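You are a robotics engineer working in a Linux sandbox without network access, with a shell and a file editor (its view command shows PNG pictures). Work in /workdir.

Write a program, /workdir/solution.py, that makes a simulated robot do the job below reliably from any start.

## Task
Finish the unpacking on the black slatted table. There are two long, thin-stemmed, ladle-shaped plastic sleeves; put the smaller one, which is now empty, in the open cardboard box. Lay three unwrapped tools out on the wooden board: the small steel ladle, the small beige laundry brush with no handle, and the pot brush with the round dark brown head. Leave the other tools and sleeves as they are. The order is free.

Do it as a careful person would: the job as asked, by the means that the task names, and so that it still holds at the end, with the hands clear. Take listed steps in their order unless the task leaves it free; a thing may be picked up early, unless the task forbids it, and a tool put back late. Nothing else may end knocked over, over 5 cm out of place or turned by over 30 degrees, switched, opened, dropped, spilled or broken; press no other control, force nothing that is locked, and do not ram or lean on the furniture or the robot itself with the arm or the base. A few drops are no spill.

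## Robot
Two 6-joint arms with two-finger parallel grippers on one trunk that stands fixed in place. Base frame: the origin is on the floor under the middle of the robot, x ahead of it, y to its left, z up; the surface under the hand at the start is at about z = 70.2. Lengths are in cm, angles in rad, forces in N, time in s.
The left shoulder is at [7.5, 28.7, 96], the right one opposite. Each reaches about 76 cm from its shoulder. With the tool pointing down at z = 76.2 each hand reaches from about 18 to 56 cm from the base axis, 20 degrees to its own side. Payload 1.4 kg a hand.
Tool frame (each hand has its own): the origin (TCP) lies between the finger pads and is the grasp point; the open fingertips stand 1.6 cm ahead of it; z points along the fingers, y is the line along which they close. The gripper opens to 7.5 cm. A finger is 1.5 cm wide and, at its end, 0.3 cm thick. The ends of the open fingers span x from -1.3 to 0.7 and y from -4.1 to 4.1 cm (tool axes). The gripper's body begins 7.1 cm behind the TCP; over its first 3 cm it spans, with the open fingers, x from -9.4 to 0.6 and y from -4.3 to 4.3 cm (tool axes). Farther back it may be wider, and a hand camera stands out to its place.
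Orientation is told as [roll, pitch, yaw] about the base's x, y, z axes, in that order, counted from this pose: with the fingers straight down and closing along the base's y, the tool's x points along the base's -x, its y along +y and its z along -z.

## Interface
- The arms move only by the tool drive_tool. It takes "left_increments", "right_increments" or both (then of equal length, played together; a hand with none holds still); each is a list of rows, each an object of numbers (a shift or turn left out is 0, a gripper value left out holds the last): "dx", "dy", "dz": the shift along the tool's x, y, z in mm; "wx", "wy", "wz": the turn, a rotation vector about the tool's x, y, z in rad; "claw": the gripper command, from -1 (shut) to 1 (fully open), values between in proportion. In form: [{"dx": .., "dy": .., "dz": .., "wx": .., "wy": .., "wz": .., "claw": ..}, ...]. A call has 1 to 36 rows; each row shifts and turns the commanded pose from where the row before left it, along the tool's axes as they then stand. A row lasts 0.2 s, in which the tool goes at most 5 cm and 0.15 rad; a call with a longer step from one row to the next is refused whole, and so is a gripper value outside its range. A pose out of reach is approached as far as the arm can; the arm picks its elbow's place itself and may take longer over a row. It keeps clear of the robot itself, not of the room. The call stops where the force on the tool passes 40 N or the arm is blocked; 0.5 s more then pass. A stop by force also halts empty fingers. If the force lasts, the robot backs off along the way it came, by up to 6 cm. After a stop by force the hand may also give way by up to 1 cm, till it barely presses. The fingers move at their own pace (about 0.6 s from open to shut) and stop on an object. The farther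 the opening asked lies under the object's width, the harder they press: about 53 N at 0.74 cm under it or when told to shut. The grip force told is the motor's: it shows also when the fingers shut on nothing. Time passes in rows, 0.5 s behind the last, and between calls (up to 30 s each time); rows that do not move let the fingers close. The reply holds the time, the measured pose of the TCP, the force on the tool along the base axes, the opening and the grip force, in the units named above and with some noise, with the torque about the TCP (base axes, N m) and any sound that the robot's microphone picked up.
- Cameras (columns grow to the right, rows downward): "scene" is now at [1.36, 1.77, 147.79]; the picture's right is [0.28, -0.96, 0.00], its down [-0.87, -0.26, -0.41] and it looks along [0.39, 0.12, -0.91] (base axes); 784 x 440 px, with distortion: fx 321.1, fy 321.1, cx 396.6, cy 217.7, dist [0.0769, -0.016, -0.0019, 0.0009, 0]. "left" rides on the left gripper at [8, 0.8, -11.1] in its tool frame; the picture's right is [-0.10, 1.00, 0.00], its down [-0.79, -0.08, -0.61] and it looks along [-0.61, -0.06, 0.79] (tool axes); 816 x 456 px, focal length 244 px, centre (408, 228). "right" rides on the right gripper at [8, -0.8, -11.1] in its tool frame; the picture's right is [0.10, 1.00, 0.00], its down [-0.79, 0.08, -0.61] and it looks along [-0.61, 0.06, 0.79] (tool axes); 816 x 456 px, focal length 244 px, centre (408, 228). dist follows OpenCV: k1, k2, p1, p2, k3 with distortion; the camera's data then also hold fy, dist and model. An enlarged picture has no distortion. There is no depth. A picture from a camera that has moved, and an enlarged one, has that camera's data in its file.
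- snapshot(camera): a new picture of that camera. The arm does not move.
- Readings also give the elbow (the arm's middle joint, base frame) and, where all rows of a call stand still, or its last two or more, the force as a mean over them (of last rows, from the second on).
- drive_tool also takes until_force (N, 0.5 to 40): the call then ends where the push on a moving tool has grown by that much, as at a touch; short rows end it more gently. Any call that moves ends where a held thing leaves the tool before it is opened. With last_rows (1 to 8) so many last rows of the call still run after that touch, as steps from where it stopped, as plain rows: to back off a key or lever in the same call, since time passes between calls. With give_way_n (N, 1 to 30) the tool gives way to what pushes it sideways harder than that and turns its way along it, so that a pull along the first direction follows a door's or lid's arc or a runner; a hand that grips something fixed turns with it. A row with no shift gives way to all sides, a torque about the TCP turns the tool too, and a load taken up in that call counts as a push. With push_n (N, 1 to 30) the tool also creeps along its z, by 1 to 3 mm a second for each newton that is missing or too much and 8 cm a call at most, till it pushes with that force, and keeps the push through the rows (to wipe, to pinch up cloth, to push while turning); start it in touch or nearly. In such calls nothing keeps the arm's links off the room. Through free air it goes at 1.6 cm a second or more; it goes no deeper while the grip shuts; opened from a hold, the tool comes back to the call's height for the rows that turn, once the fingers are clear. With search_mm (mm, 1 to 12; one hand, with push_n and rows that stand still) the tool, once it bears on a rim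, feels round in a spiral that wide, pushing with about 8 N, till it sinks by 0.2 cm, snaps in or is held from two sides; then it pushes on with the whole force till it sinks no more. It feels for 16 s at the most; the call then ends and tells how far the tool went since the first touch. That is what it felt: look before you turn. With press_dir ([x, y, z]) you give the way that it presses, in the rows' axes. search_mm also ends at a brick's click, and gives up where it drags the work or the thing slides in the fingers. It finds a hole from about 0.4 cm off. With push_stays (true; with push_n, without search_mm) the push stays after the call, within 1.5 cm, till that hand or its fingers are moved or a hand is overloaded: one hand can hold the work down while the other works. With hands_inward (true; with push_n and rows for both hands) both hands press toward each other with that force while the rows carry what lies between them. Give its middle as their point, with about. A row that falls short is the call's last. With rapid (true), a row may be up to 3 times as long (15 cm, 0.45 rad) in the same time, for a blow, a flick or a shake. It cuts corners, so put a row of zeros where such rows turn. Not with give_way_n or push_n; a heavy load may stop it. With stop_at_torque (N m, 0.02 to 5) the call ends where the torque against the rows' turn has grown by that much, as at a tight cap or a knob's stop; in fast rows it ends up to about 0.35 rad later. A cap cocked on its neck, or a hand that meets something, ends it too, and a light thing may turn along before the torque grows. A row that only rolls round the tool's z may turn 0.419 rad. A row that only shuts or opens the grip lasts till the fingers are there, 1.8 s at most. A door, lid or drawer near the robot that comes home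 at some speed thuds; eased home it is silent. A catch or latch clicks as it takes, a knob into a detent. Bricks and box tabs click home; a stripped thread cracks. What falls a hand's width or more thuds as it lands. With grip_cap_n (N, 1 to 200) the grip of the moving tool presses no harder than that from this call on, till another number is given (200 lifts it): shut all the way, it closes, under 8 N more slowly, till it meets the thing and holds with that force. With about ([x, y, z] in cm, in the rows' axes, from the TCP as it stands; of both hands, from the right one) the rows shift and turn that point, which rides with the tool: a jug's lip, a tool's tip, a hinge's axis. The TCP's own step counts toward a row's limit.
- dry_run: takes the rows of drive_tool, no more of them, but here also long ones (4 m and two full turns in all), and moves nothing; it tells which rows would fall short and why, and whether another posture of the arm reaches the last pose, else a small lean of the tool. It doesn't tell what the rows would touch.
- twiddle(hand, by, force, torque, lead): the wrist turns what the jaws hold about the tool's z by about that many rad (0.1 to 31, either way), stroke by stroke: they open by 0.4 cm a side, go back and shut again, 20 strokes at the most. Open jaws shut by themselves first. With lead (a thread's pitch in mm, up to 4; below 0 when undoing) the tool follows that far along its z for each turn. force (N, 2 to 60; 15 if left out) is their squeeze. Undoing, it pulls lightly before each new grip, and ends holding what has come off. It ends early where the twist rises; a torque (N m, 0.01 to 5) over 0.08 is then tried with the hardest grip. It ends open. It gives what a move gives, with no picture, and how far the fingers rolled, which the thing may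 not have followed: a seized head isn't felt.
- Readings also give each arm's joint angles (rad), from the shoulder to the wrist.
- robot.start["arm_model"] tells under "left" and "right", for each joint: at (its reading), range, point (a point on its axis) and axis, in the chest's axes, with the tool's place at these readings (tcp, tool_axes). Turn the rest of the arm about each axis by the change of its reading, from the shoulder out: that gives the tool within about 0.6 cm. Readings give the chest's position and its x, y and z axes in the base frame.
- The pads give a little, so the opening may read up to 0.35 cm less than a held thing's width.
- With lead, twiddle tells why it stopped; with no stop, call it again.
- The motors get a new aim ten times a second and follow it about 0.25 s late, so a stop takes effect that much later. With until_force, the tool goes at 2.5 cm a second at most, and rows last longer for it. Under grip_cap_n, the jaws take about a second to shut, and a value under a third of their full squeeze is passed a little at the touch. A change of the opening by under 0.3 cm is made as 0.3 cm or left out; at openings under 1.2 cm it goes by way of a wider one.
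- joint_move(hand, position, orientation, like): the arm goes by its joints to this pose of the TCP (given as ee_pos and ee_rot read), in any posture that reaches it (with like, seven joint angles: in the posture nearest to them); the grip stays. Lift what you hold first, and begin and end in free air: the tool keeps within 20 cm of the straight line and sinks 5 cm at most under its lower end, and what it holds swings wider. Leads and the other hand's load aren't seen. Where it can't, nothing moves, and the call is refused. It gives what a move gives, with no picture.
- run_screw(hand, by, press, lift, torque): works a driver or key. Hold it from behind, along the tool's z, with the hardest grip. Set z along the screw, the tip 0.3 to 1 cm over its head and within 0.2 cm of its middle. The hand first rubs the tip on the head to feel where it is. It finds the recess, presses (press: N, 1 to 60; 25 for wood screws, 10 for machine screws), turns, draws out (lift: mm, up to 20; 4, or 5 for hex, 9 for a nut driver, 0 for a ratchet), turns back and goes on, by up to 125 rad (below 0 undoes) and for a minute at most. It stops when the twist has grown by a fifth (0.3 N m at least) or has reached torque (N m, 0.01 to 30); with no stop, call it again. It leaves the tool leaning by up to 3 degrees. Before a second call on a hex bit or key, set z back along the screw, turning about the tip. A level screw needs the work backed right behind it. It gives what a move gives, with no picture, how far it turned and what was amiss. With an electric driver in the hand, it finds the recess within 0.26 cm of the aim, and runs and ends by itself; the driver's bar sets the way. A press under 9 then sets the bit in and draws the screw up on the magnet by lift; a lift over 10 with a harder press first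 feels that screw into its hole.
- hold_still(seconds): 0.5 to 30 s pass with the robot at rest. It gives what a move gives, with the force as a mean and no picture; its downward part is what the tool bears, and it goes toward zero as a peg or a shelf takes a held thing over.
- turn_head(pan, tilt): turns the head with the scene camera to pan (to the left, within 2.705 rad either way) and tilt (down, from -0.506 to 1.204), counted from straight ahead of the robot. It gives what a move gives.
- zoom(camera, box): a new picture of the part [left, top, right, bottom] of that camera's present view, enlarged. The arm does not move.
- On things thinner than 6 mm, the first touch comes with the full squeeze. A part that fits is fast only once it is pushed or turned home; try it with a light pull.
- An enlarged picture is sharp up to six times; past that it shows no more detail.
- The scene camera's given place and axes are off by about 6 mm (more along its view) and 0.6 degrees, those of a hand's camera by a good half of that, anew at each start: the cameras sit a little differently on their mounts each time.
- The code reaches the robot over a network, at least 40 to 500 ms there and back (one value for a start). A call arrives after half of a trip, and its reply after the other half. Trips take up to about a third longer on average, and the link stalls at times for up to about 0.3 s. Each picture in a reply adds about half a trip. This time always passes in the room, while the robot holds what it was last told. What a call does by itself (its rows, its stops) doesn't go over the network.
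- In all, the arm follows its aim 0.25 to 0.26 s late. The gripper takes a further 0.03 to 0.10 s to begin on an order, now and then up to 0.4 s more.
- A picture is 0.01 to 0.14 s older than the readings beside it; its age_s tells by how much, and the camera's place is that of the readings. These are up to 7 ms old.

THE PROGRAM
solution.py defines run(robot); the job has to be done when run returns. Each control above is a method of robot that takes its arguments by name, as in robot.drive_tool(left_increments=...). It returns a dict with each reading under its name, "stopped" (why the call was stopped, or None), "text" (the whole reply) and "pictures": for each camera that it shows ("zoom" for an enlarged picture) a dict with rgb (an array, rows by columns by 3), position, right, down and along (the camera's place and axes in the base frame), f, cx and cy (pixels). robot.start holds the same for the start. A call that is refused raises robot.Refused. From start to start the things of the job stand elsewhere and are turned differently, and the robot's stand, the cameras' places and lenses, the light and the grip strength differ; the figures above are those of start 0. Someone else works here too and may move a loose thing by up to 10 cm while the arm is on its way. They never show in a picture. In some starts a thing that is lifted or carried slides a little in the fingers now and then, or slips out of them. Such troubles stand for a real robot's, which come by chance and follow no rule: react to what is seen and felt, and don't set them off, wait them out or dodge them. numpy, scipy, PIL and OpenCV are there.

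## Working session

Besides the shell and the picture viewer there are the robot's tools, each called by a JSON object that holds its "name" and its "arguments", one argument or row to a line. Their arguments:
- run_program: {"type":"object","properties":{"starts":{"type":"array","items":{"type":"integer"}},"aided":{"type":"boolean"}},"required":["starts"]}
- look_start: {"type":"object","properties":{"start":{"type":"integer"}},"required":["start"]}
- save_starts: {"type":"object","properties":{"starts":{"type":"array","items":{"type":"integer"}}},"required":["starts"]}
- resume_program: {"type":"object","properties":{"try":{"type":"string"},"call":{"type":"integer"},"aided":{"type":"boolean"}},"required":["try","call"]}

Start 0 reads:
time: 0.0
left_ee_pos: [25.89, 8.33, 102.36]
left_ee_rot: [-0.007, 0.004, -0.003]
left_force: [-1.1, -0.3, -0.9]
left_moment: [-0.02, 0.02, 0.0]
left_opening: 7.5
left_finger_force: 0.0
left_joint angles: [0.726, 0.218, 0.0, 1.41, 1.511, 1.564, 0.721]
left_elbow: [11.81, 24.92, 121.79]
right_ee_pos: [29.43, -15.67, 102.37]
right_ee_rot: [0.011, -0.005, 0.004]
right_force: [0.9, -0.4, -0.8]
right_moment: [0.0, -0.04, 0.02]
right_opening: 7.5
right_finger_force: 0.0
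right_joint angles: [0.471, 0.162, 0.0, 1.477, 1.496, 1.564, 0.468]
right_elbow: [11.6, -27.21, 122.12]
chest position: [-0.02, 0.01, 96.01]
chest axes: [[1.0, -0.0002, 0.0], [0.0002, 1.0, 0.0], [0.0, 0.0, 1.0]]
head pan, tilt: [0.29, 1.148]
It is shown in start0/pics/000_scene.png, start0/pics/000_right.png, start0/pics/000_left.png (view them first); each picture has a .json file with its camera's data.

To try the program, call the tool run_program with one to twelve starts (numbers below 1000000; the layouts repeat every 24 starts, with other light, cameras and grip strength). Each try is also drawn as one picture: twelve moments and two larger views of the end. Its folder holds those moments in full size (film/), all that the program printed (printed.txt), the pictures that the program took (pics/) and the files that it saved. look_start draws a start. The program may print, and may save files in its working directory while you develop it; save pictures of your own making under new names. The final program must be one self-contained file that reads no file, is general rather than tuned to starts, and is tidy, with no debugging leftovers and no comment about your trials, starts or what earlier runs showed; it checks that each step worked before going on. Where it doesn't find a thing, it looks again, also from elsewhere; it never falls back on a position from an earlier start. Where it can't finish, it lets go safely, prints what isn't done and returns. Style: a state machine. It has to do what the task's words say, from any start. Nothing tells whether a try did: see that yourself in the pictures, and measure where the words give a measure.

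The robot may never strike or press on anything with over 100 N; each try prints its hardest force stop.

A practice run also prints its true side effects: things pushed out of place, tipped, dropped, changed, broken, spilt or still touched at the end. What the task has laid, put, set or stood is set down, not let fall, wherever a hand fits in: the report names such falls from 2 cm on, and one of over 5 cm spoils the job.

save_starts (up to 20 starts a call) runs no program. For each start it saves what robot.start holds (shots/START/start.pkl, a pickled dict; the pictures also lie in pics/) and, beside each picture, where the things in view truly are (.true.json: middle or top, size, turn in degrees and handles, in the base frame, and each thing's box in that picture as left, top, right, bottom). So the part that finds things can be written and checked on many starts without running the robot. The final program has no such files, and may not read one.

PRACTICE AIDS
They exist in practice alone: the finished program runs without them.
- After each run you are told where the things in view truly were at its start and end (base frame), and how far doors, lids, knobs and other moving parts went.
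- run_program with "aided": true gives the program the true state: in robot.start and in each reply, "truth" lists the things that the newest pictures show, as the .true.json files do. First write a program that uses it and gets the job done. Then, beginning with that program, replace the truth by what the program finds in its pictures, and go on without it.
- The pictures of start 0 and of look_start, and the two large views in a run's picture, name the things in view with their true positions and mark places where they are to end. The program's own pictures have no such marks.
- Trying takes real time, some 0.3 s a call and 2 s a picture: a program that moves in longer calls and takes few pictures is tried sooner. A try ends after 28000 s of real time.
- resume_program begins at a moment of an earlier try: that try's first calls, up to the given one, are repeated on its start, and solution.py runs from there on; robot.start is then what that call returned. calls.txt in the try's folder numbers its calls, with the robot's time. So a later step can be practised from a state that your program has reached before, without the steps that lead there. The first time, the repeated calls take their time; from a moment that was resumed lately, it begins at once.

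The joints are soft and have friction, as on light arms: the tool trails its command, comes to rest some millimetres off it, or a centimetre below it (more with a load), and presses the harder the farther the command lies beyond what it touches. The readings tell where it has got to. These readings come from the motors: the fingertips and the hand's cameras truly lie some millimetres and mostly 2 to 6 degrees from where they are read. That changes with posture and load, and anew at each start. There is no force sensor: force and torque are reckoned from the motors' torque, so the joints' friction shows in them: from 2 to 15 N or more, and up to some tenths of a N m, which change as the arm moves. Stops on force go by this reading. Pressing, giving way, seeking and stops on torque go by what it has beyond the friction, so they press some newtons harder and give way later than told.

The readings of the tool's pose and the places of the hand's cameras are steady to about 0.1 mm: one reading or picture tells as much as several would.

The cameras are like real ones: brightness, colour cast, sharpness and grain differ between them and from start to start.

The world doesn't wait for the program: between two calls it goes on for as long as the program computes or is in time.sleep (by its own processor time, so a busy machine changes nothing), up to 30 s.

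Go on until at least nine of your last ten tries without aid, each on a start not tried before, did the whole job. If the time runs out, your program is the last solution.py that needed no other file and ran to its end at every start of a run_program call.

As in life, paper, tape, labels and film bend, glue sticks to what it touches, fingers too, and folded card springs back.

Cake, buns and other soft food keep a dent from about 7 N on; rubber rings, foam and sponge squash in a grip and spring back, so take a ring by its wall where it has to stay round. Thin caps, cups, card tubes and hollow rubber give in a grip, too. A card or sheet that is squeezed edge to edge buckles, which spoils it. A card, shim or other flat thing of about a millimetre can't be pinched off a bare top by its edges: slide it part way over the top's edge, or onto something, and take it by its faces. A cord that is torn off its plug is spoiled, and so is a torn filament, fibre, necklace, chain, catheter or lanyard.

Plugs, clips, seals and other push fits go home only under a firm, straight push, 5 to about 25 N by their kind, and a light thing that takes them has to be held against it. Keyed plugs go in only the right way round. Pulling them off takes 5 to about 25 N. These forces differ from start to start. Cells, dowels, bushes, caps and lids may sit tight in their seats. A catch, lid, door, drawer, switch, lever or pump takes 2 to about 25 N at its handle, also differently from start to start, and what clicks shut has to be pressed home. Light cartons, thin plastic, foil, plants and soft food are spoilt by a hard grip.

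```bash
cd /workdir; ls -laR . | head -50; cat start0/pics/*.json; nproc; free -g; python3 -c "import numpy, scipy, cv2, PIL; print(numpy.__version__, scipy.__version__, cv2.__version__, PIL.__version__)"; pip list 2>/dev/null
```

```text
.:
total 16
drwxr-xr-x  4 agent agent 4096 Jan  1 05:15 .
drwxr-xr-x 22 root  root  4096 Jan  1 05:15 ..
drwxr-xr-x  2 agent agent 4096 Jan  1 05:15 pics
drwxr-xr-x  3 agent agent 4096 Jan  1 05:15 start0

./pics:
total 8
drwxr-xr-x 2 agent agent 4096 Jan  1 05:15 .
drwxr-xr-x 4 agent agent 4096 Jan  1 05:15 ..

./start0:
total 12
drwxr-xr-x 3 agent agent 4096 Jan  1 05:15 .
drwxr-xr-x 4 agent agent 4096 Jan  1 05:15 ..
drwxr-xr-x 2 agent agent 4096 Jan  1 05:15 pics

./start0/pics:
total 1548
drwxr-xr-x 2 agent agent   4096 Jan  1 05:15 .
drwxr-xr-x 3 agent agent   4096 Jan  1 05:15 ..
-rw-r--r-- 1 agent agent    197 Jan  1  1970 000_left.json
-rw-r--r-- 1 agent agent 589326 Jan  1  1970 000_left.png
-rw-r--r-- 1 agent agent    196 Jan  1  1970 000_right.json
-rw-r--r-- 1 agent agent 527700 Jan  1  1970 000_right.png
-rw-r--r-- 1 agent agent    270 Jan  1  1970 000_scene.json
-rw-r--r-- 1 agent agent 443661 Jan  1  1970 000_scene.png
{"position": [17.73, 9.14, 113.36], "right": [0.1025, 0.9947, -0.0073], "down": [0.7884, -0.0767, 0.6103], "along": [0.6066, -0.0683, -0.7921], "f": 243.6, "cx": 408.0, "cy": 228.0, "age_s": 0.043}{"position": [21.43, -16.67, 113.38], "right": [-0.0998, 0.995, 0.0109], "down": [0.7834, 0.0718, 0.6174], "along": [0.6134, 0.0702, -0.7866], "f": 243.6, "cx": 408.0, "cy": 228.0, "age_s": 0.049}{"position": [1.36, 1.77, 147.79], "right": [0.285, -0.9585, 0.0], "down": [-0.8741, -0.2599, -0.4103], "along": [0.3932, 0.1169, -0.912], "f": 321.1, "cx": 396.6, "cy": 217.7, "fy": 321.1, "dist": [0.0769, -0.016, -0.0019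, 0.0009, 0], "model": "radial", "age_s": 0.032}2
               total        used        free      shared  buff/cache   available
Mem:               3           0           3           0           0           3
Swap:              0           0           0
2.3.5 1.16.1 4.12.0 12.3.0
```

View /workdir/start0/pics/000_scene.png

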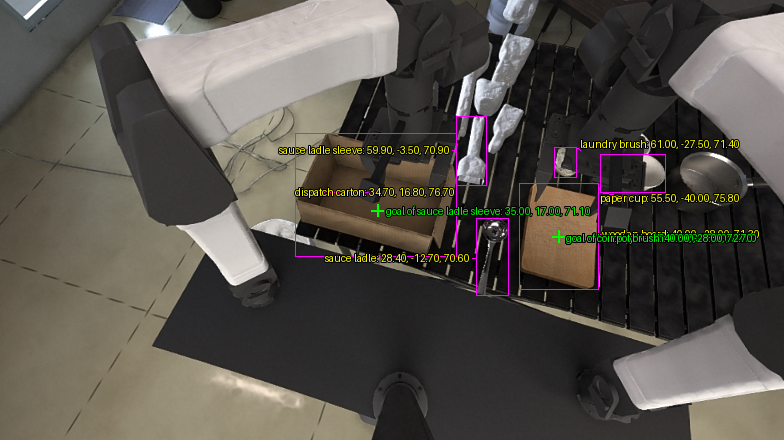

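View /workdir/start0/pics/000_right.png

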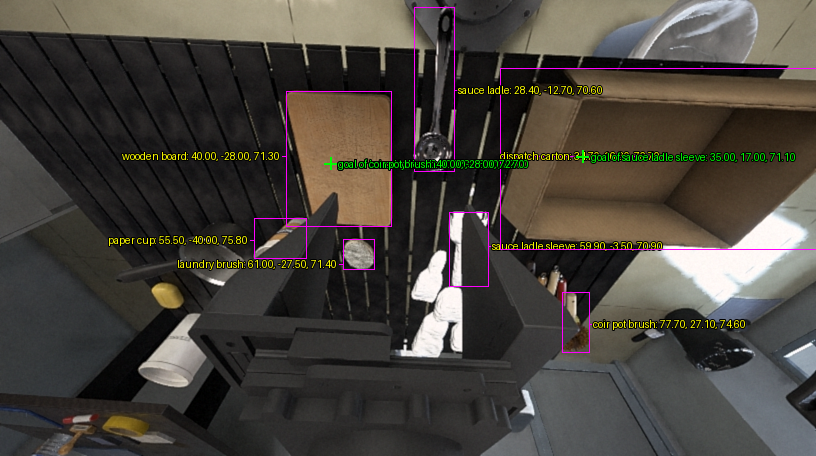

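View /workdir/start0/pics/000_left.png

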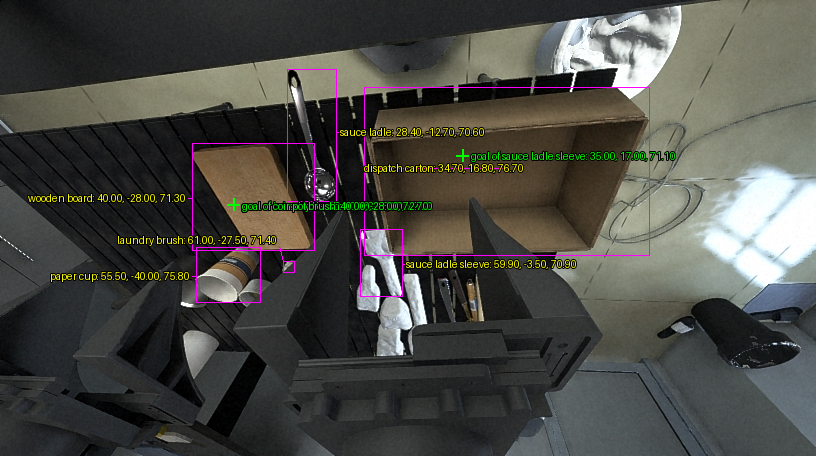

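{"name": "save_starts", "arguments": {
  "starts": [0,1,2,3,4,5,6,7,8,9,10,11]
}}

```text
shots/0: start.pkl, pics/000_scene.true.json, pics/000_right.true.json, pics/000_left.true.json
shots/1: start.pkl, pics/000_scene.true.json, pics/000_right.true.json, pics/000_left.true.json
shots/2: start.pkl, pics/000_scene.true.json, pics/000_right.true.json, pics/000_left.true.json
shots/3: start.pkl, pics/000_scene.true.json, pics/000_right.true.json, pics/000_left.true.json
shots/4: start.pkl, pics/000_scene.true.json, pics/000_right.true.json, pics/000_left.true.json
shots/5: start.pkl, pics/000_scene.true.json, pics/000_right.true.json, pics/000_left.true.json
shots/6: start.pkl, pics/000_scene.true.json, pics/000_right.true.json, pics/000_left.true.json
shots/7: start.pkl, pics/000_scene.true.json, pics/000_right.true.json, pics/000_left.true.json
shots/8: start.pkl, pics/000_scene.true.json, pics/000_right.true.json, pics/000_left.true.json
shots/9: start.pkl, pics/000_scene.true.json, pics/000_right.true.json, pics/000_left.true.json
shots/10: start.pkl, pics/000_scene.true.json, pics/000_right.true.json, pics/000_left.true.json
shots/11: start.pkl, pics/000_scene.true.json, pics/000_right.true.json, pics/000_left.true.json
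```

{"name": "look_start", "arguments": {
  "start": 1
}}

```text
time: 0.0
left_ee_pos: [30.57, 29.96, 102.25]
left_ee_rot: [0.002, -0.002, -0.007]
left_force: [-0.2, -1.3, 0.3]
left_moment: [-0.02, 0.02, 0.0]
left_opening: 7.52
left_finger_force: 0.1
left_joint angles: [0.003, 0.077, 0.0, 1.576, 1.487, 1.573, -0.003]
left_elbow: [10.01, 30.01, 122.3]
right_ee_pos: [26.32, -36.68, 102.25]
right_ee_rot: [0.004, -0.002, 0.007]
right_force: [-0.1, 0.5, -0.2]
right_moment: [0.03, -0.02, -0.01]
right_opening: 7.52
right_finger_force: 0.0
right_joint angles: [-0.265, -0.049, 0.0, 1.705, 1.487, 1.567, -0.272]
right_elbow: [6.7, -30.2, 122.39]
chest position: [0.0, -0.0, 95.99]
chest axes: [[1.0, 0.0, 0.0], [0.0, 1.0, 0.0], [0.0, 0.0, 1.0]]
head pan, tilt: [-0.962, 0.848]
pictures: runs/002_start1/pics/000_scene.png, runs/002_start1/pics/000_right.png, runs/002_start1/pics/000_left.png
```

{"name": "save_starts", "arguments": {
  "starts": [12,13,14,15,16,17,18,19,20,21,22,23]
}}

```text
shots/12: start.pkl, pics/000_scene.true.json, pics/000_right.true.json, pics/000_left.true.json
shots/13: start.pkl, pics/000_scene.true.json, pics/000_right.true.json, pics/000_left.true.json
shots/14: start.pkl, pics/000_scene.true.json, pics/000_right.true.json, pics/000_left.true.json
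shots/15: start.pkl, pics/000_scene.true.json, pics/000_right.true.json, pics/000_left.true.json
start 16: the simulator could not run this start; take another
shots/17: start.pkl, pics/000_scene.true.json, pics/000_right.true.json, pics/000_left.true.json
shots/18: start.pkl, pics/000_scene.true.json, pics/000_right.true.json, pics/000_left.true.json
shots/19: start.pkl, pics/000_scene.true.json, pics/000_right.true.json, pics/000_left.true.json
shots/20: start.pkl, pics/000_scene.true.json, pics/000_right.true.json, pics/000_left.true.json
shots/21: start.pkl, pics/000_scene.true.json, pics/000_right.true.json, pics/000_left.true.json
shots/22: start.pkl, pics/000_scene.true.json, pics/000_right.true.json, pics/000_left.true.json
shots/23: start.pkl, pics/000_scene.true.json, pics/000_right.true.json, pics/000_left.true.json
```

```bash
cd /workdir; cat shots/0/pics/000_scene.true.json; echo; cat shots/0/pics/000_right.true.json; echo; python3 -c "
import pickle
s=pickle.load(open('shots/0/start.pkl','rb'))
for k,v in s.items():
    if k=='pictures':
        for c,p in v.items(): print(c,{a:(b if a!='rgb' else b.shape) for a,b in p.items()})
    else: print(k,repr(v))
"
```

```text
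{"time_s": 0.0, "things": [{"name": "sauce ladle sleeve", "centre": [59.9, -3.5, 70.9], "corners": [[71.5, -3.9, 70.3], [71.4, -1.6, 70.3], [48.5, -0.6, 71.3], [49.0, -7.7, 70.2]], "top_z": 73.5, "box": [456, 116, 486, 185]}, {"name": "dispatch carton", "centre": [34.7, 16.8, 76.7], "size": [34.8, 22.7, 13.0], "yaw": -90.0, "tilt": 0, "foot_top_z": [70.2, 83.2], "box": [295, 133, 456, 256]}, {"name": "sauce ladle", "centre": [28.4, -12.7, 70.6], "size": [21.7, 5.9, 4.2], "yaw": -1.0, "tilt": 15, "foot_top_z": [65.7, 75.4], "box": [476, 218, 508, 295]}, {"name": "wooden board", "centre": [40.0, -28.0, 71.3], "size": [24.0, 16.0, 2.2], "yaw": 0.0, "tilt": 0, "foot_top_z": [70.2, 72.4], "box": [519, 183, 598, 289]}, {"name": "laundry brush", "centre": [61.0, -27.5, 71.4], "size": [8.0, 6.4, 2.4], "yaw": -155.0, "tilt": 0, "foot_top_z": [70.2, 72.6], "box": [554, 147, 576, 177]}, {"name": "coir pot brush", "centre": [77.7, 27.1, 74.6], "size": [17.5, 8.0, 3.3], "yaw": 16.0, "tilt": 17, "foot_top_z": [70.4, 78.8]}, {"name": "paper cup", "centre": [55.5, -40.0, 75.8], "size": [9.0, 8.8, 11.2], "yaw": -90.0, "tilt": 0, "foot_top_z": [70.2, 81.4], "box": [600, 154, 665, 192]}]}
{"time_s": 0.0, "things": [{"name": "sauce ladle sleeve", "centre": [59.9, -3.5, 70.9], "corners": [[71.5, -3.9, 70.3], [71.4, -1.6, 70.3], [48.5, -0.6, 71.3], [49.0, -7.7, 70.2]], "top_z": 73.5, "box": [449, 212, 488, 286]}, {"name": "dispatch carton", "centre": [34.7, 16.8, 76.7], "size": [34.8, 22.7, 13.0], "yaw": -90.0, "tilt": 0, "foot_top_z": [70.2, 83.2], "box": [500, 68, 816, 249]}, {"name": "sauce ladle", "centre": [28.4, -12.7, 70.6], "size": [21.7, 5.9, 4.2], "yaw": -1.0, "tilt": 15, "foot_top_z": [65.7, 75.4], "box": [414, 7, 454, 171]}, {"name": "wooden board", "centre": [40.0, -28.0, 71.3],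 "size": [24.0, 16.0, 2.2], "yaw": 0.0, "tilt": 0, "foot_top_z": [70.2, 72.4], "box": [286, 91, 391, 226]}, {"name": "laundry brush", "centre": [61.0, -27.5, 71.4], "size": [8.0, 6.4, 2.4], "yaw": -155.0, "tilt": 0, "foot_top_z": [70.2, 72.6], "box": [343, 239, 374, 269]}, {"name": "coir pot brush", "centre": [77.7, 27.1, 74.6], "size": [17.5, 8.0, 3.3], "yaw": 16.0, "tilt": 17, "foot_top_z": [70.4, 78.8], "box": [562, 292, 589, 352]}, {"name": "paper cup", "centre": [55.5, -40.0, 75.8], "size": [9.0, 8.8, 11.2], "yaw": -90.0, "tilt": 0, "foot_top_z": [70.2, 81.4], "box": [254, 218, 306, 258]}]}
stopped None
text 'time: 0.0\nleft_ee_pos: [25.89, 8.33, 102.36]\nleft_ee_rot: [-0.007, 0.004, -0.003]\nleft_force: [-1.1, -0.3, -0.9]\nleft_moment: [-0.02, 0.02, 0.0]\nleft_opening: 7.5\nleft_finger_force: 0.0\nleft_joint angles: [0.726, 0.218, 0.0, 1.41, 1.511, 1.564, 0.721]\nleft_elbow: [11.81, 24.92, 121.79]\nright_ee_pos: [29.43, -15.67, 102.37]\nright_ee_rot: [0.011, -0.005, 0.004]\nright_force: [0.9, -0.4, -0.8]\nright_moment: [0.0, -0.04, 0.02]\nright_opening: 7.5\nright_finger_force: 0.0\nright_joint angles: [0.471, 0.162, 0.0, 1.477, 1.496, 1.564, 0.468]\nright_elbow: [11.6, -27.21, 122.12]\nchest position: [-0.02, 0.01, 96.01]\nchest axes: [[1.0, -0.0002, 0.0], [0.0002, 1.0, 0.0], [0.0, 0.0, 1.0]]\nhead pan, tilt: [0.29, 1.148]'
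time 0.0
left_ee_pos [25.89, 8.33, 102.36]
left_ee_rot [-0.007, 0.004, -0.003]
left_force [-1.1, -0.3, -0.9]
left_moment [-0.02, 0.02, 0.0]
left_opening 7.5
left_finger_force 0.0
left_joint angles [0.726, 0.218, 0.0, 1.41, 1.511, 1.564, 0.721]
left_elbow [11.81, 24.92, 121.79]
right_ee_pos [29.43, -15.67, 102.37]
right_ee_rot [0.011, -0.005, 0.004]
right_force [0.9, -0.4, -0.8]
right_moment [0.0, -0.04, 0.02]
right_opening 7.5
right_finger_force 0.0
right_joint angles [0.471, 0.162, 0.0, 1.477, 1.496, 1.564, 0.468]
right_elbow [11.6, -27.21, 122.12]
chest position [-0.02, 0.01, 96.01]
chest axes [[1.0, -0.0002, 0.0], [0.0002, 1.0, 0.0], [0.0, 0.0, 1.0]]
head pan, tilt [0.29, 1.148]
scene {'position': array([  1.36,   1.77, 147.79]), 'right': array([ 0.285 , -0.9585,  0.    ]), 'down': array([-0.8741, -0.2599, -0.4103]), 'along': array([ 0.3932,  0.1169, -0.912 ]), 'f': 321.1, 'cx': 396.6, 'cy': 217.7, 'fy': 321.1, 'dist': array([ 0.0769, -0.016 , -0.0019,  0.0009,  0.    ]), 'model': 'radial', 'age_s': 0.032, 'rgb': (440, 784, 3)}
right {'position': array([ 21.43, -16.67, 113.38]), 'right': array([-0.0998,  0.995 ,  0.0109]), 'down': array([0.7834, 0.0718, 0.6174]), 'along': array([ 0.6134,  0.0702, -0.7866]), 'f': 243.6, 'cx': 408.0, 'cy': 228.0, 'age_s': 0.049, 'rgb': (456, 816, 3)}
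left {'position': array([ 17.73,   9.14, 113.36]), 'right': array([ 0.1025,  0.9947, -0.0073]), 'down': array([ 0.7884, -0.0767,  0.6103]), 'along': array([ 0.6066, -0.0683, -0.7921]), 'f': 243.6, 'cx': 408.0, 'cy': 228.0, 'age_s': 0.043, 'rgb': (456, 816, 3)}
arm_model {'left': {'at': [0.72518, 0.21764, 0.0, 1.40953, 1.51233, 1.56312, 0.72117], 'range': [[-2.58309, 3.01942], [-1.53589, 2.05949], [0.0, 0.0], [0.03491, 3.05433], [-1.53589, 1.53589], [0.03491, 3.10669], [-2.05949, 2.05949]], 'point': [[6.0, 30.0, -4.09], [7.5, 28.67, 0.0], [7.5, 28.67, 0.0], [11.76, 24.89, 25.78], [30.32, 8.44, 30.39], [33.29, 5.81, 23.0], [30.32, 8.41, 19.46]], 'axis': [[0.0, 0.0, -1.0], [0.6633, 0.7483, 0.0], [0.0, 0.0, 0.0], [0.6633, 0.7483, 0.0], [0.6633, 0.7483, 0.0], [0.7483, -0.6633, 0.0022], [0.0035, 0.0073, 1.0]], 'slides': [False, False, False, False, False, False, False], 'tcp': [25.87, 8.33, 6.37], 'tool_axes': [[-1.0, 0.0041, 0.0035], [0.0041, 1.0, -0.0073], [-0.0035, -0.0073, -1.0]]}, 'right': {'at': [0.47159, 0.16162, 0.0, 1.47568, 1.49505, 1.56294, 0.4681], 'range': [[-2.58309, 3.01942], [-1.53589, 2.05949], [0.0, 0.0], [0.03491, 3.05433], [-1.53589, 1.53589], [0.03491, 3.10669], [-2.05949, 2.05949]], 'point': [[6.0, -30.0, -4.09], [7.78, -29.09, 0.0], [7.78, -29.09, 0.0], [11.56, -27.16, 26.06], [33.7, -15.87, 30.42], [37.28, -14.05, 23.05], [33.78, -15.81, 19.49]], 'axis': [[0.0, 0.0, 1.0], [-0.4542, 0.8909, 0.0], [0.0, 0.0, 0.0], [-0.4542, 0.8909, 0.0], [-0.4542, 0.8909, 0.0], [-0.8908, -0.4542, -0.0093], [0.0047, 0.0112, -0.9999]], 'slides': [False, False, False, False, False, False, False], 'tcp': [29.44, -15.68, 6.37], 'tool_axes': [[-1.0, -0.0035, -0.0048], [-0.0035, 0.9999, 0.0111], [0.0047, 0.0112, -0.9999]]}}
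```

View /workdir/runs/002_start1/pics/000_scene.png

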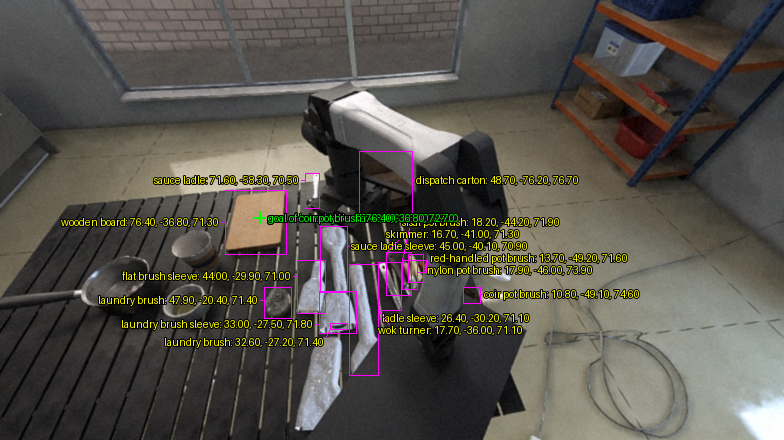

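```bash
cd /workdir; cat > tab.py <<'E'
import json,glob,pickle,os
import numpy as np
for s in range(24):
    if not os.path.exists(f'shots/{s}/start.pkl'): continue
    st=pickle.load(open(f'shots/{s}/start.pkl','rb'))
    print('=====',s,st['head pan, tilt'],st['left_ee_pos'],st['right_ee_pos'],st['chest position'])
    T={}
    for f in glob.glob(f'shots/{s}/pics/*.true.json'):
        for t in json.load(open(f))['things']:
            T[(t['name'],tuple(t['centre']))]=t
    for k in sorted(T):
        t=T[k]
        if t['name'] in('sauce ladle sleeve','dispatch carton','sauce ladle','wooden board','laundry brush','coir pot brush'):
            print('  ',t['name'],t['centre'],t.get('size'),t.get('yaw'),t.get('tilt'),t.get('foot_top_z'),t.get('top_z',''))
E
python3 tab.py
python3 - <<'E'
import pickle,os,cv2,numpy as np
ims=[]
for s in range(24):
    p=f'/workdir/shots/{s}/start.pkl'
    if not os.path.exists(p): continue
    im=pickle.load(open(p,'rb'))['pictures']['scene']['rgb'][:,:,::-1].copy()
    cv2.putText(im,str(s),(10,30),0,1,(0,255,255),2)
    ims.append(im)
ims.append(ims[0]*0)
for k in range(4):
    g=ims[k*6:k*6+6]
    cv2.imwrite(f'/workdir/pics/sheet{k}.png',np.vstack([np.hstack(g[i:i+2]) for i in (0,2,4)]))
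E
```

```text
===== 0 [0.29, 1.148] [25.89, 8.33, 102.36] [29.43, -15.67, 102.37] [-0.02, 0.01, 96.01]
   coir pot brush [77.7, 27.1, 74.6] [17.5, 8.0, 3.3] 16.0 17 [70.4, 78.8] 
   dispatch carton [34.7, 16.8, 76.7] [34.8, 22.7, 13.0] -90.0 0 [70.2, 83.2] 
   laundry brush [61.0, -27.5, 71.4] [8.0, 6.4, 2.4] -155.0 0 [70.2, 72.6] 
   sauce ladle [28.4, -12.7, 70.6] [21.7, 5.9, 4.2] -1.0 15 [65.7, 75.4] 
   sauce ladle sleeve [59.9, -3.5, 70.9] None None None None 73.5
   wooden board [40.0, -28.0, 71.3] [24.0, 16.0, 2.2] 0.0 0 [70.2, 72.4] 
===== 1 [-0.962, 0.848] [30.57, 29.96, 102.25] [26.32, -36.68, 102.25] [0.0, -0.0, 95.99]
   coir pot brush [10.8, -49.1, 74.6] [17.5, 8.0, 3.3] 151.0 17 [70.4, 78.8] 
   dispatch carton [48.7, -76.2, 76.7] [34.8, 22.7, 13.0] -128.0 0 [70.2, 83.2] 
   laundry brush [32.6, -27.2, 71.4] [8.0, 6.4, 2.4] 137.0 0 [70.2, 72.6] 
   laundry brush [47.9, -20.4, 71.4] [8.0, 6.4, 2.4] -36.0 0 [70.2, 72.6] 
   sauce ladle [71.6, -58.3, 70.5] [21.7, 5.9, 4.2] 134.0 15 [65.7, 75.4] 
   sauce ladle sleeve [45.0, -40.1, 70.9] None None None None 73.5
   wooden board [76.4, -36.8, 71.3] [24.0, 16.0, 2.2] 135.0 0 [70.2, 72.4] 
===== 2 [-0.119, 0.995] [30.55, 29.97, 102.27] [28.42, -17.6, 102.31] [-0.01, -0.0, 96.01]
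   coir pot brush [72.7, 27.1, 74.6] [17.5, 8.0, 3.3] 16.0 17 [70.4, 78.8] 
   dispatch carton [29.7, 16.8, 76.7] [34.8, 22.7, 13.0] -90.0 0 [70.2, 83.2] 
   laundry brush [57.7, -28.2, 71.4] [8.0, 6.4, 2.4] -120.0 0 [70.2, 72.6] 
   sauce ladle [29.5, -14.2, 70.8] [21.7, 5.9, 4.2] 180.0 13 [66.3, 75.3] 
   sauce ladle sleeve [54.9, -3.5, 70.9] None None None None 73.5
   wooden board [35.0, -28.0, 71.3] [24.0, 16.0, 2.2] 0.0 0 [70.2, 72.4] 
===== 3 [-0.086, 1.075] [30.58, 30.12, 102.25] [31.55, -23.65, 102.31] [0.01, 0.0, 96.01]
   coir pot brush [72.7, 22.1, 74.6] [17.5, 8.0, 3.3] 16.0 17 [70.4, 78.8] 
   dispatch carton [31.6, 15.2, 76.7] [34.8, 22.7, 13.0] -78.0 0 [70.2, 83.2] 
   laundry brush [66.5, -25.4, 71.4] [8.0, 6.4, 2.4] -26.0 0 [70.2, 72.6] 
   sauce ladle [23.5, -15.7, 70.6] [21.7, 5.9, 4.2] -8.0 15 [65.7, 75.5] 
   sauce ladle sleeve [54.9, -8.5, 70.9] None None None None 73.5
   wooden board [35.0, -33.0, 71.3] [24.0, 16.0, 2.2] 0.0 0 [70.2, 72.4] 
===== 4 [0.283, 0.995] [26.06, 7.84, 102.37] [27.47, -18.81, 102.27] [-0.01, 0.01, 95.98]
   dispatch carton [37.3, 12.5, 76.7] [34.8, 22.7, 13.0] -178.0 0 [70.2, 83.2] 
   laundry brush [66.4, -22.5, 71.4] [8.0, 6.4, 2.4] -175.0 0 [70.2, 72.6] 
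   sauce ladle [29.0, -10.5, 70.6] [21.7, 5.9, 4.2] -16.0 15 [65.7, 75.5] 
   sauce ladle sleeve [59.9, -3.5, 70.9] None None None None 73.5
   wooden board [40.0, -28.0, 71.3] [24.0, 16.0, 2.2] 0.0 0 [70.2, 72.4] 
===== 5 [0.162, 1.108] [30.58, 30.0, 102.52] [29.78, -15.68, 102.65] [-0.0, 0.02, 95.99]
   coir pot brush [77.7, 27.1, 74.6] [17.5, 8.0, 3.3] 16.0 17 [70.4, 78.8] 
   dispatch carton [38.2, 21.4, 76.7] [34.8, 22.7, 13.0] 79.0 0 [70.2, 83.2] 
   laundry brush [67.9, -30.1, 71.4] [8.0, 6.4, 2.4] -179.0 0 [70.2, 72.6] 
   sauce ladle [33.1, -9.5, 70.8] [21.7, 5.9, 4.2] 19.0 13 [66.3, 75.3] 
   sauce ladle sleeve [59.9, -3.5, 70.9] None None None None 73.5
   wooden board [40.0, -28.0, 71.3] [24.0, 16.0, 2.2] 0.0 0 [70.2, 72.4] 
===== 6 [0.11, 1.11] [30.65, 29.99, 102.26] [27.44, -18.97, 102.29] [0.01, -0.02, 96.01]
   coir pot brush [72.7, 22.1, 74.6] [17.5, 8.0, 3.3] 16.0 17 [70.4, 78.8] 
   dispatch carton [38.6, 17.6, 76.7] [34.8, 22.7, 13.0] 88.0 0 [70.2, 83.2] 
   laundry brush [60.6, -35.8, 71.4] [8.0, 6.4, 2.4] -75.0 0 [70.2, 72.6] 
   sauce ladle [23.8, -9.9, 70.6] [21.7, 5.9, 4.2] 20.0 15 [65.7, 75.5] 
   sauce ladle sleeve [54.9, -8.5, 70.9] None None None None 73.5
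   wooden board [35.0, -33.0, 71.3] [24.0, 16.0, 2.2] 0.0 0 [70.2, 72.4] 
===== 7 [-0.225, 1.101] [30.59, 30.05, 102.31] [27.55, -18.67, 102.3] [0.01, -0.0, 95.99]
   coir pot brush [72.7, 22.1, 74.6] [17.5, 8.0, 3.3] 16.0 17 [70.4, 78.8] 
   dispatch carton [31.8, 14.6, 76.7] [34.8, 22.7, 13.0] -95.0 0 [70.2, 83.2] 
   laundry brush [60.6, -35.8, 71.4] [8.0, 6.4, 2.4] -68.0 0 [70.2, 72.6] 
   sauce ladle [24.1, -12.3, 70.6] [21.7, 5.9, 4.2] -3.0 15 [65.8, 75.4] 
   sauce ladle sleeve [54.9, -8.5, 70.9] None None None None 73.5
   wooden board [35.0, -33.0, 71.3] [24.0, 16.0, 2.2] 0.0 0 [70.2, 72.4] 
===== 8 [0.052, 1.115] [25.97, 8.01, 102.38] [29.46, -15.45, 102.3] [0.0, -0.02, 96.0]
   coir pot brush [77.7, 27.1, 74.6] [17.5, 8.0, 3.3] 16.0 17 [70.4, 78.8] 
   dispatch carton [35.1, 22.7, 76.7] [34.8, 22.7, 13.0] -85.0 0 [70.2, 83.2] 
   laundry brush [71.9, -30.7, 71.4] [8.0, 6.4, 2.4] 102.0 0 [70.2, 72.6] 
   sauce ladle [28.7, -12.9, 70.6] [21.7, 5.9, 4.2] -22.0 14 [65.8, 75.4] 
   sauce ladle sleeve [59.9, -3.5, 70.9] None None None None 73.5
   wooden board [40.0, -28.0, 71.3] [24.0, 16.0, 2.2] 0.0 0 [70.2, 72.4] 
===== 9 [0.365, 1.011] [25.06, 11.07, 102.32] [30.79, -29.75, 102.29] [0.0, 0.01, 96.0]
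   coir pot brush [72.7, 32.1, 74.6] [17.5, 8.0, 3.3] 16.0 17 [70.4, 78.8] 
   dispatch carton [28.2, 16.5, 76.7] [34.8, 22.7, 13.0] -95.0 0 [70.2, 83.2] 
   laundry brush [56.4, -15.2, 71.4] [8.0, 6.4, 2.4] 170.0 0 [70.2, 72.6] 
   sauce ladle [35.5, -8.4, 70.8] [21.7, 5.9, 4.2] 171.0 13 [66.2, 75.4] 
   sauce ladle sleeve [54.9, 1.5, 70.9] None None None None 73.5
   wooden board [35.0, -23.0, 71.3] [24.0, 16.0, 2.2] 0.0 0 [70.2, 72.4] 
===== 10 [0.188, 1.068] [23.95, 31.43, 87.25] [24.81, -31.21, 87.8] [-0.01, 0.01, 96.02]
   coir pot brush [72.7, 32.1, 74.6] [17.5, 8.0, 3.3] 16.0 17 [70.4, 78.8] 
   dispatch carton [26.9, 21.6, 76.7] [34.8, 22.7, 13.0] 90.0 0 [70.2, 83.2] 
   laundry brush [58.9, -17.7, 71.4] [8.0, 6.4, 2.4] -113.0 0 [70.2, 72.6] 
   sauce ladle [27.4, -7.2, 70.8] [21.7, 5.9, 4.2] -23.0 13 [66.3, 75.3] 
   sauce ladle sleeve [54.9, 1.5, 70.9] None None None None 73.5
   wooden board [35.0, -23.0, 71.3] [24.0, 16.0, 2.2] 0.0 0 [70.2, 72.4] 
===== 11 [0.323, 0.997] [26.5, 5.92, 102.2] [27.67, -18.29, 102.32] [0.01, -0.01, 96.0]
   dispatch carton [32.2, 18.0, 76.7] [34.8, 22.7, 13.0] 80.0 0 [70.2, 83.2] 
   laundry brush [63.9, -19.6, 71.4] [8.0, 6.4, 2.4] 174.0 0 [70.2, 72.6] 
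   sauce ladle [28.8, -11.6, 70.6] [21.7, 5.9, 4.2] -13.0 15 [65.7, 75.5] 
   sauce ladle sleeve [59.9, -3.5, 70.9] None None None None 73.5
   wooden board [40.0, -28.0, 71.3] [24.0, 16.0, 2.2] 0.0 0 [70.2, 72.4] 
===== 12 [0.206, 0.988] [39.7, 30.04, 88.41] [39.69, -29.94, 88.43] [-0.0, -0.0, 96.0]
   coir pot brush [72.7, 22.1, 74.6] [17.5, 8.0, 3.3] 16.0 17 [70.4, 78.8] 
   dispatch carton [26.9, 15.4, 76.7] [34.8, 22.7, 13.0] -90.0 0 [70.2, 83.2] 
   laundry brush [64.7, -28.0, 71.4] [8.0, 6.4, 2.4] 41.0 0 [70.2, 72.6] 
   sauce ladle [31.5, -12.8, 70.8] [21.7, 5.9, 4.2] -174.0 13 [66.2, 75.4] 
   sauce ladle sleeve [54.9, -8.5, 70.9] None None None None 73.5
   wooden board [35.0, -33.0, 71.3] [24.0, 16.0, 2.2] 0.0 0 [70.2, 72.4] 
===== 13 [0.353, 1.059] [26.28, 7.74, 102.38] [30.59, -30.24, 102.28] [0.02, -0.01, 95.99]
   coir pot brush [72.7, 27.1, 74.6] [17.5, 8.0, 3.3] 16.0 17 [70.4, 78.8] 
   dispatch carton [34.4, 15.0, 76.7] [34.8, 22.7, 13.0] -6.0 0 [70.2, 83.2] 
   laundry brush [65.5, -20.0, 71.4] [8.0, 6.4, 2.4] 68.0 0 [70.2, 72.6] 
   sauce ladle [23.3, -9.3, 70.6] [21.7, 5.9, 4.2] 9.0 15 [65.6, 75.5] 
   sauce ladle sleeve [54.9, -3.5, 70.9] None None None None 73.5
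   wooden board [35.0, -28.0, 71.3] [24.0, 16.0, 2.2] 0.0 0 [70.2, 72.4] 
===== 14 [-0.093, 1.201] [24.06, 31.42, 87.39] [24.14, -31.2, 87.47] [0.01, -0.01, 95.99]
   coir pot brush [72.7, 32.1, 74.6] [17.5, 8.0, 3.3] 16.0 17 [70.4, 78.8] 
   dispatch carton [33.1, 18.9, 76.7] [34.8, 22.7, 13.0] -2.0 0 [70.2, 83.2] 
   laundry brush [62.5, -21.0, 71.4] [8.0, 6.4, 2.4] -68.0 0 [70.2, 72.6] 
   sauce ladle [28.1, -4.6, 70.8] [21.7, 5.9, 4.2] 149.0 13 [66.2, 75.4] 
   sauce ladle sleeve [54.9, 1.5, 70.9] None None None None 73.5
   wooden board [35.0, -23.0, 71.3] [24.0, 16.0, 2.2] 0.0 0 [70.2, 72.4] 
===== 15 [-0.03, 1.068] [30.67, 29.77, 102.42] [32.15, -30.59, 102.35] [0.0, 0.01, 95.99]
   coir pot brush [72.7, 22.1, 74.6] [17.5, 8.0, 3.3] 16.0 17 [70.4, 78.8] 
   dispatch carton [29.7, 11.8, 76.7] [34.8, 22.7, 13.0] -90.0 0 [70.2, 83.2] 
   laundry brush [64.0, -34.0, 71.4] [8.0, 6.4, 2.4] 79.0 0 [70.2, 72.6] 
   sauce ladle [23.5, -14.1, 70.6] [21.7, 5.9, 4.2] -26.0 15 [65.7, 75.5] 
   sauce ladle sleeve [54.9, -8.5, 70.9] None None None None 73.5
   wooden board [35.0, -33.0, 71.3] [24.0, 16.0, 2.2] 0.0 0 [70.2, 72.4] 
===== 17 [-0.38, 1.105] [30.54, 29.97, 102.23] [31.74, -23.51, 102.36] [-0.0, -0.0, 96.0]
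   coir pot brush [72.7, 22.1, 74.6] [17.5, 8.0, 3.3] 16.0 17 [70.4, 78.8] 
   dispatch carton [29.7, 11.8, 76.7] [34.8, 22.7, 13.0] -90.0 0 [70.2, 83.2] 
   laundry brush [59.4, -27.6, 71.4] [8.0, 6.4, 2.4] -21.0 0 [70.2, 72.6] 
   sauce ladle [31.1, -17.0, 70.8] [21.7, 5.9, 4.2] -21.0 13 [66.4, 75.3] 
   sauce ladle sleeve [54.9, -8.5, 70.9] None None None None 73.5
   wooden board [35.0, -33.0, 71.3] [24.0, 16.0, 2.2] 0.0 0 [70.2, 72.4] 
===== 18 [-0.15, 1.201] [26.59, 5.58, 102.32] [27.82, -18.6, 102.28] [-0.01, -0.0, 96.0]
   coir pot brush [77.7, 27.1, 74.6] [17.5, 8.0, 3.3] 16.0 17 [70.4, 78.8] 
   dispatch carton [31.9, 15.1, 76.7] [34.8, 22.7, 13.0] -82.0 0 [70.2, 83.2] 
   laundry brush [64.2, -22.3, 71.4] [8.0, 6.4, 2.4] -95.0 0 [70.2, 72.6] 
   sauce ladle [46.6, -13.8, 70.8] [21.7, 5.9, 4.2] -172.0 13 [66.4, 75.3] 
   sauce ladle sleeve [59.9, -3.5, 70.9] None None None None 73.5
   wooden board [40.0, -28.0, 71.3] [24.0, 16.0, 2.2] 0.0 0 [70.2, 72.4] 
===== 19 [-0.358, 1.201] [30.65, 29.82, 102.45] [30.28, -25.15, 102.33] [-0.01, 0.01, 96.0]
   coir pot brush [72.7, 22.1, 74.6] [17.5, 8.0, 3.3] 16.0 17 [70.4, 78.8] 
   dispatch carton [32.7, 16.6, 76.7] [34.8, 22.7, 13.0] 84.0 0 [70.2, 83.2] 
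   laundry brush [55.0, -30.1, 71.4] [8.0, 6.4, 2.4] -123.0 0 [70.2, 72.6] 
   sauce ladle [23.8, -13.6, 70.6] [21.7, 5.9, 4.2] 12.0 15 [65.7, 75.5] 
   sauce ladle sleeve [54.9, -8.5, 70.9] None None None None 73.5
   wooden board [35.0, -33.0, 71.3] [24.0, 16.0, 2.2] 0.0 0 [70.2, 72.4] 
===== 20 [-0.019, 1.171] [26.69, 6.03, 102.26] [29.89, -14.6, 102.35] [0.01, 0.01, 95.98]
   coir pot brush [77.7, 27.1, 74.6] [17.5, 8.0, 3.3] 16.0 17 [70.4, 78.8] 
   dispatch carton [36.5, 15.9, 76.7] [34.8, 22.7, 13.0] 165.0 0 [70.2, 83.2] 
   laundry brush [66.8, -22.6, 71.4] [8.0, 6.4, 2.4] -41.0 0 [70.2, 72.6] 
   sauce ladle [29.3, -7.7, 70.6] [21.7, 5.9, 4.2] -8.0 15 [65.8, 75.4] 
   sauce ladle sleeve [59.9, -3.5, 70.9] None None None None 73.5
   wooden board [40.0, -28.0, 71.3] [24.0, 16.0, 2.2] 0.0 0 [70.2, 72.4] 
===== 21 [0.007, 1.127] [26.47, 6.17, 102.32] [31.2, -28.23, 102.33] [-0.0, 0.0, 95.99]
   coir pot brush [72.7, 22.1, 74.6] [17.5, 8.0, 3.3] 16.0 17 [70.4, 78.8] 
   dispatch carton [35.3, 15.5, 76.7] [34.8, 22.7, 13.0] 168.0 0 [70.2, 83.2] 
   laundry brush [64.6, -30.3, 71.4] [8.0, 6.4, 2.4] -68.0 0 [70.2, 72.6] 
   sauce ladle [23.8, -15.8, 70.6] [21.7, 5.9, 4.2] -20.0 15 [65.7, 75.5] 
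   sauce ladle sleeve [54.9, -8.5, 70.9] None None None None 73.5
   wooden board [35.0, -33.0, 71.3] [24.0, 16.0, 2.2] 0.0 0 [70.2, 72.4] 
===== 22 [0.328, 1.122] [26.3, 7.45, 102.38] [31.46, -23.66, 102.33] [0.01, -0.01, 96.0]
   coir pot brush [77.7, 27.1, 74.6] [17.5, 8.0, 3.3] 16.0 17 [70.4, 78.8] 
   dispatch carton [34.1, 16.1, 76.7] [34.8, 22.7, 13.0] 92.0 0 [70.2, 83.2] 
   laundry brush [68.5, -31.9, 71.4] [8.0, 6.4, 2.4] -178.0 0 [70.2, 72.6] 
   sauce ladle [34.0, -12.3, 70.8] [21.7, 5.9, 4.2] -21.0 13 [66.2, 75.4] 
   sauce ladle sleeve [59.9, -3.5, 70.9] None None None None 73.5
   wooden board [40.0, -28.0, 71.3] [24.0, 16.0, 2.2] 0.0 0 [70.2, 72.4] 
===== 23 [0.173, 1.038] [24.88, 11.11, 102.31] [25.13, -10.42, 102.33] [0.01, 0.0, 96.0]
   coir pot brush [72.7, 32.1, 74.6] [17.5, 8.0, 3.3] 16.0 17 [70.4, 78.8] 
   dispatch carton [35.3, 19.8, 76.7] [34.8, 22.7, 13.0] 3.0 0 [70.2, 83.2] 
   laundry brush [69.4, -15.3, 71.4] [8.0, 6.4, 2.4] 109.0 0 [70.2, 72.6] 
   sauce ladle [28.5, -7.7, 70.8] [21.7, 5.9, 4.2] -179.0 13 [66.3, 75.3] 
   sauce ladle sleeve [54.9, 1.5, 70.9] None None None None 73.5
   wooden board [35.0, -23.0, 71.3] [24.0, 16.0, 2.2] 0.0 0 [70.2, 72.4] 
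```

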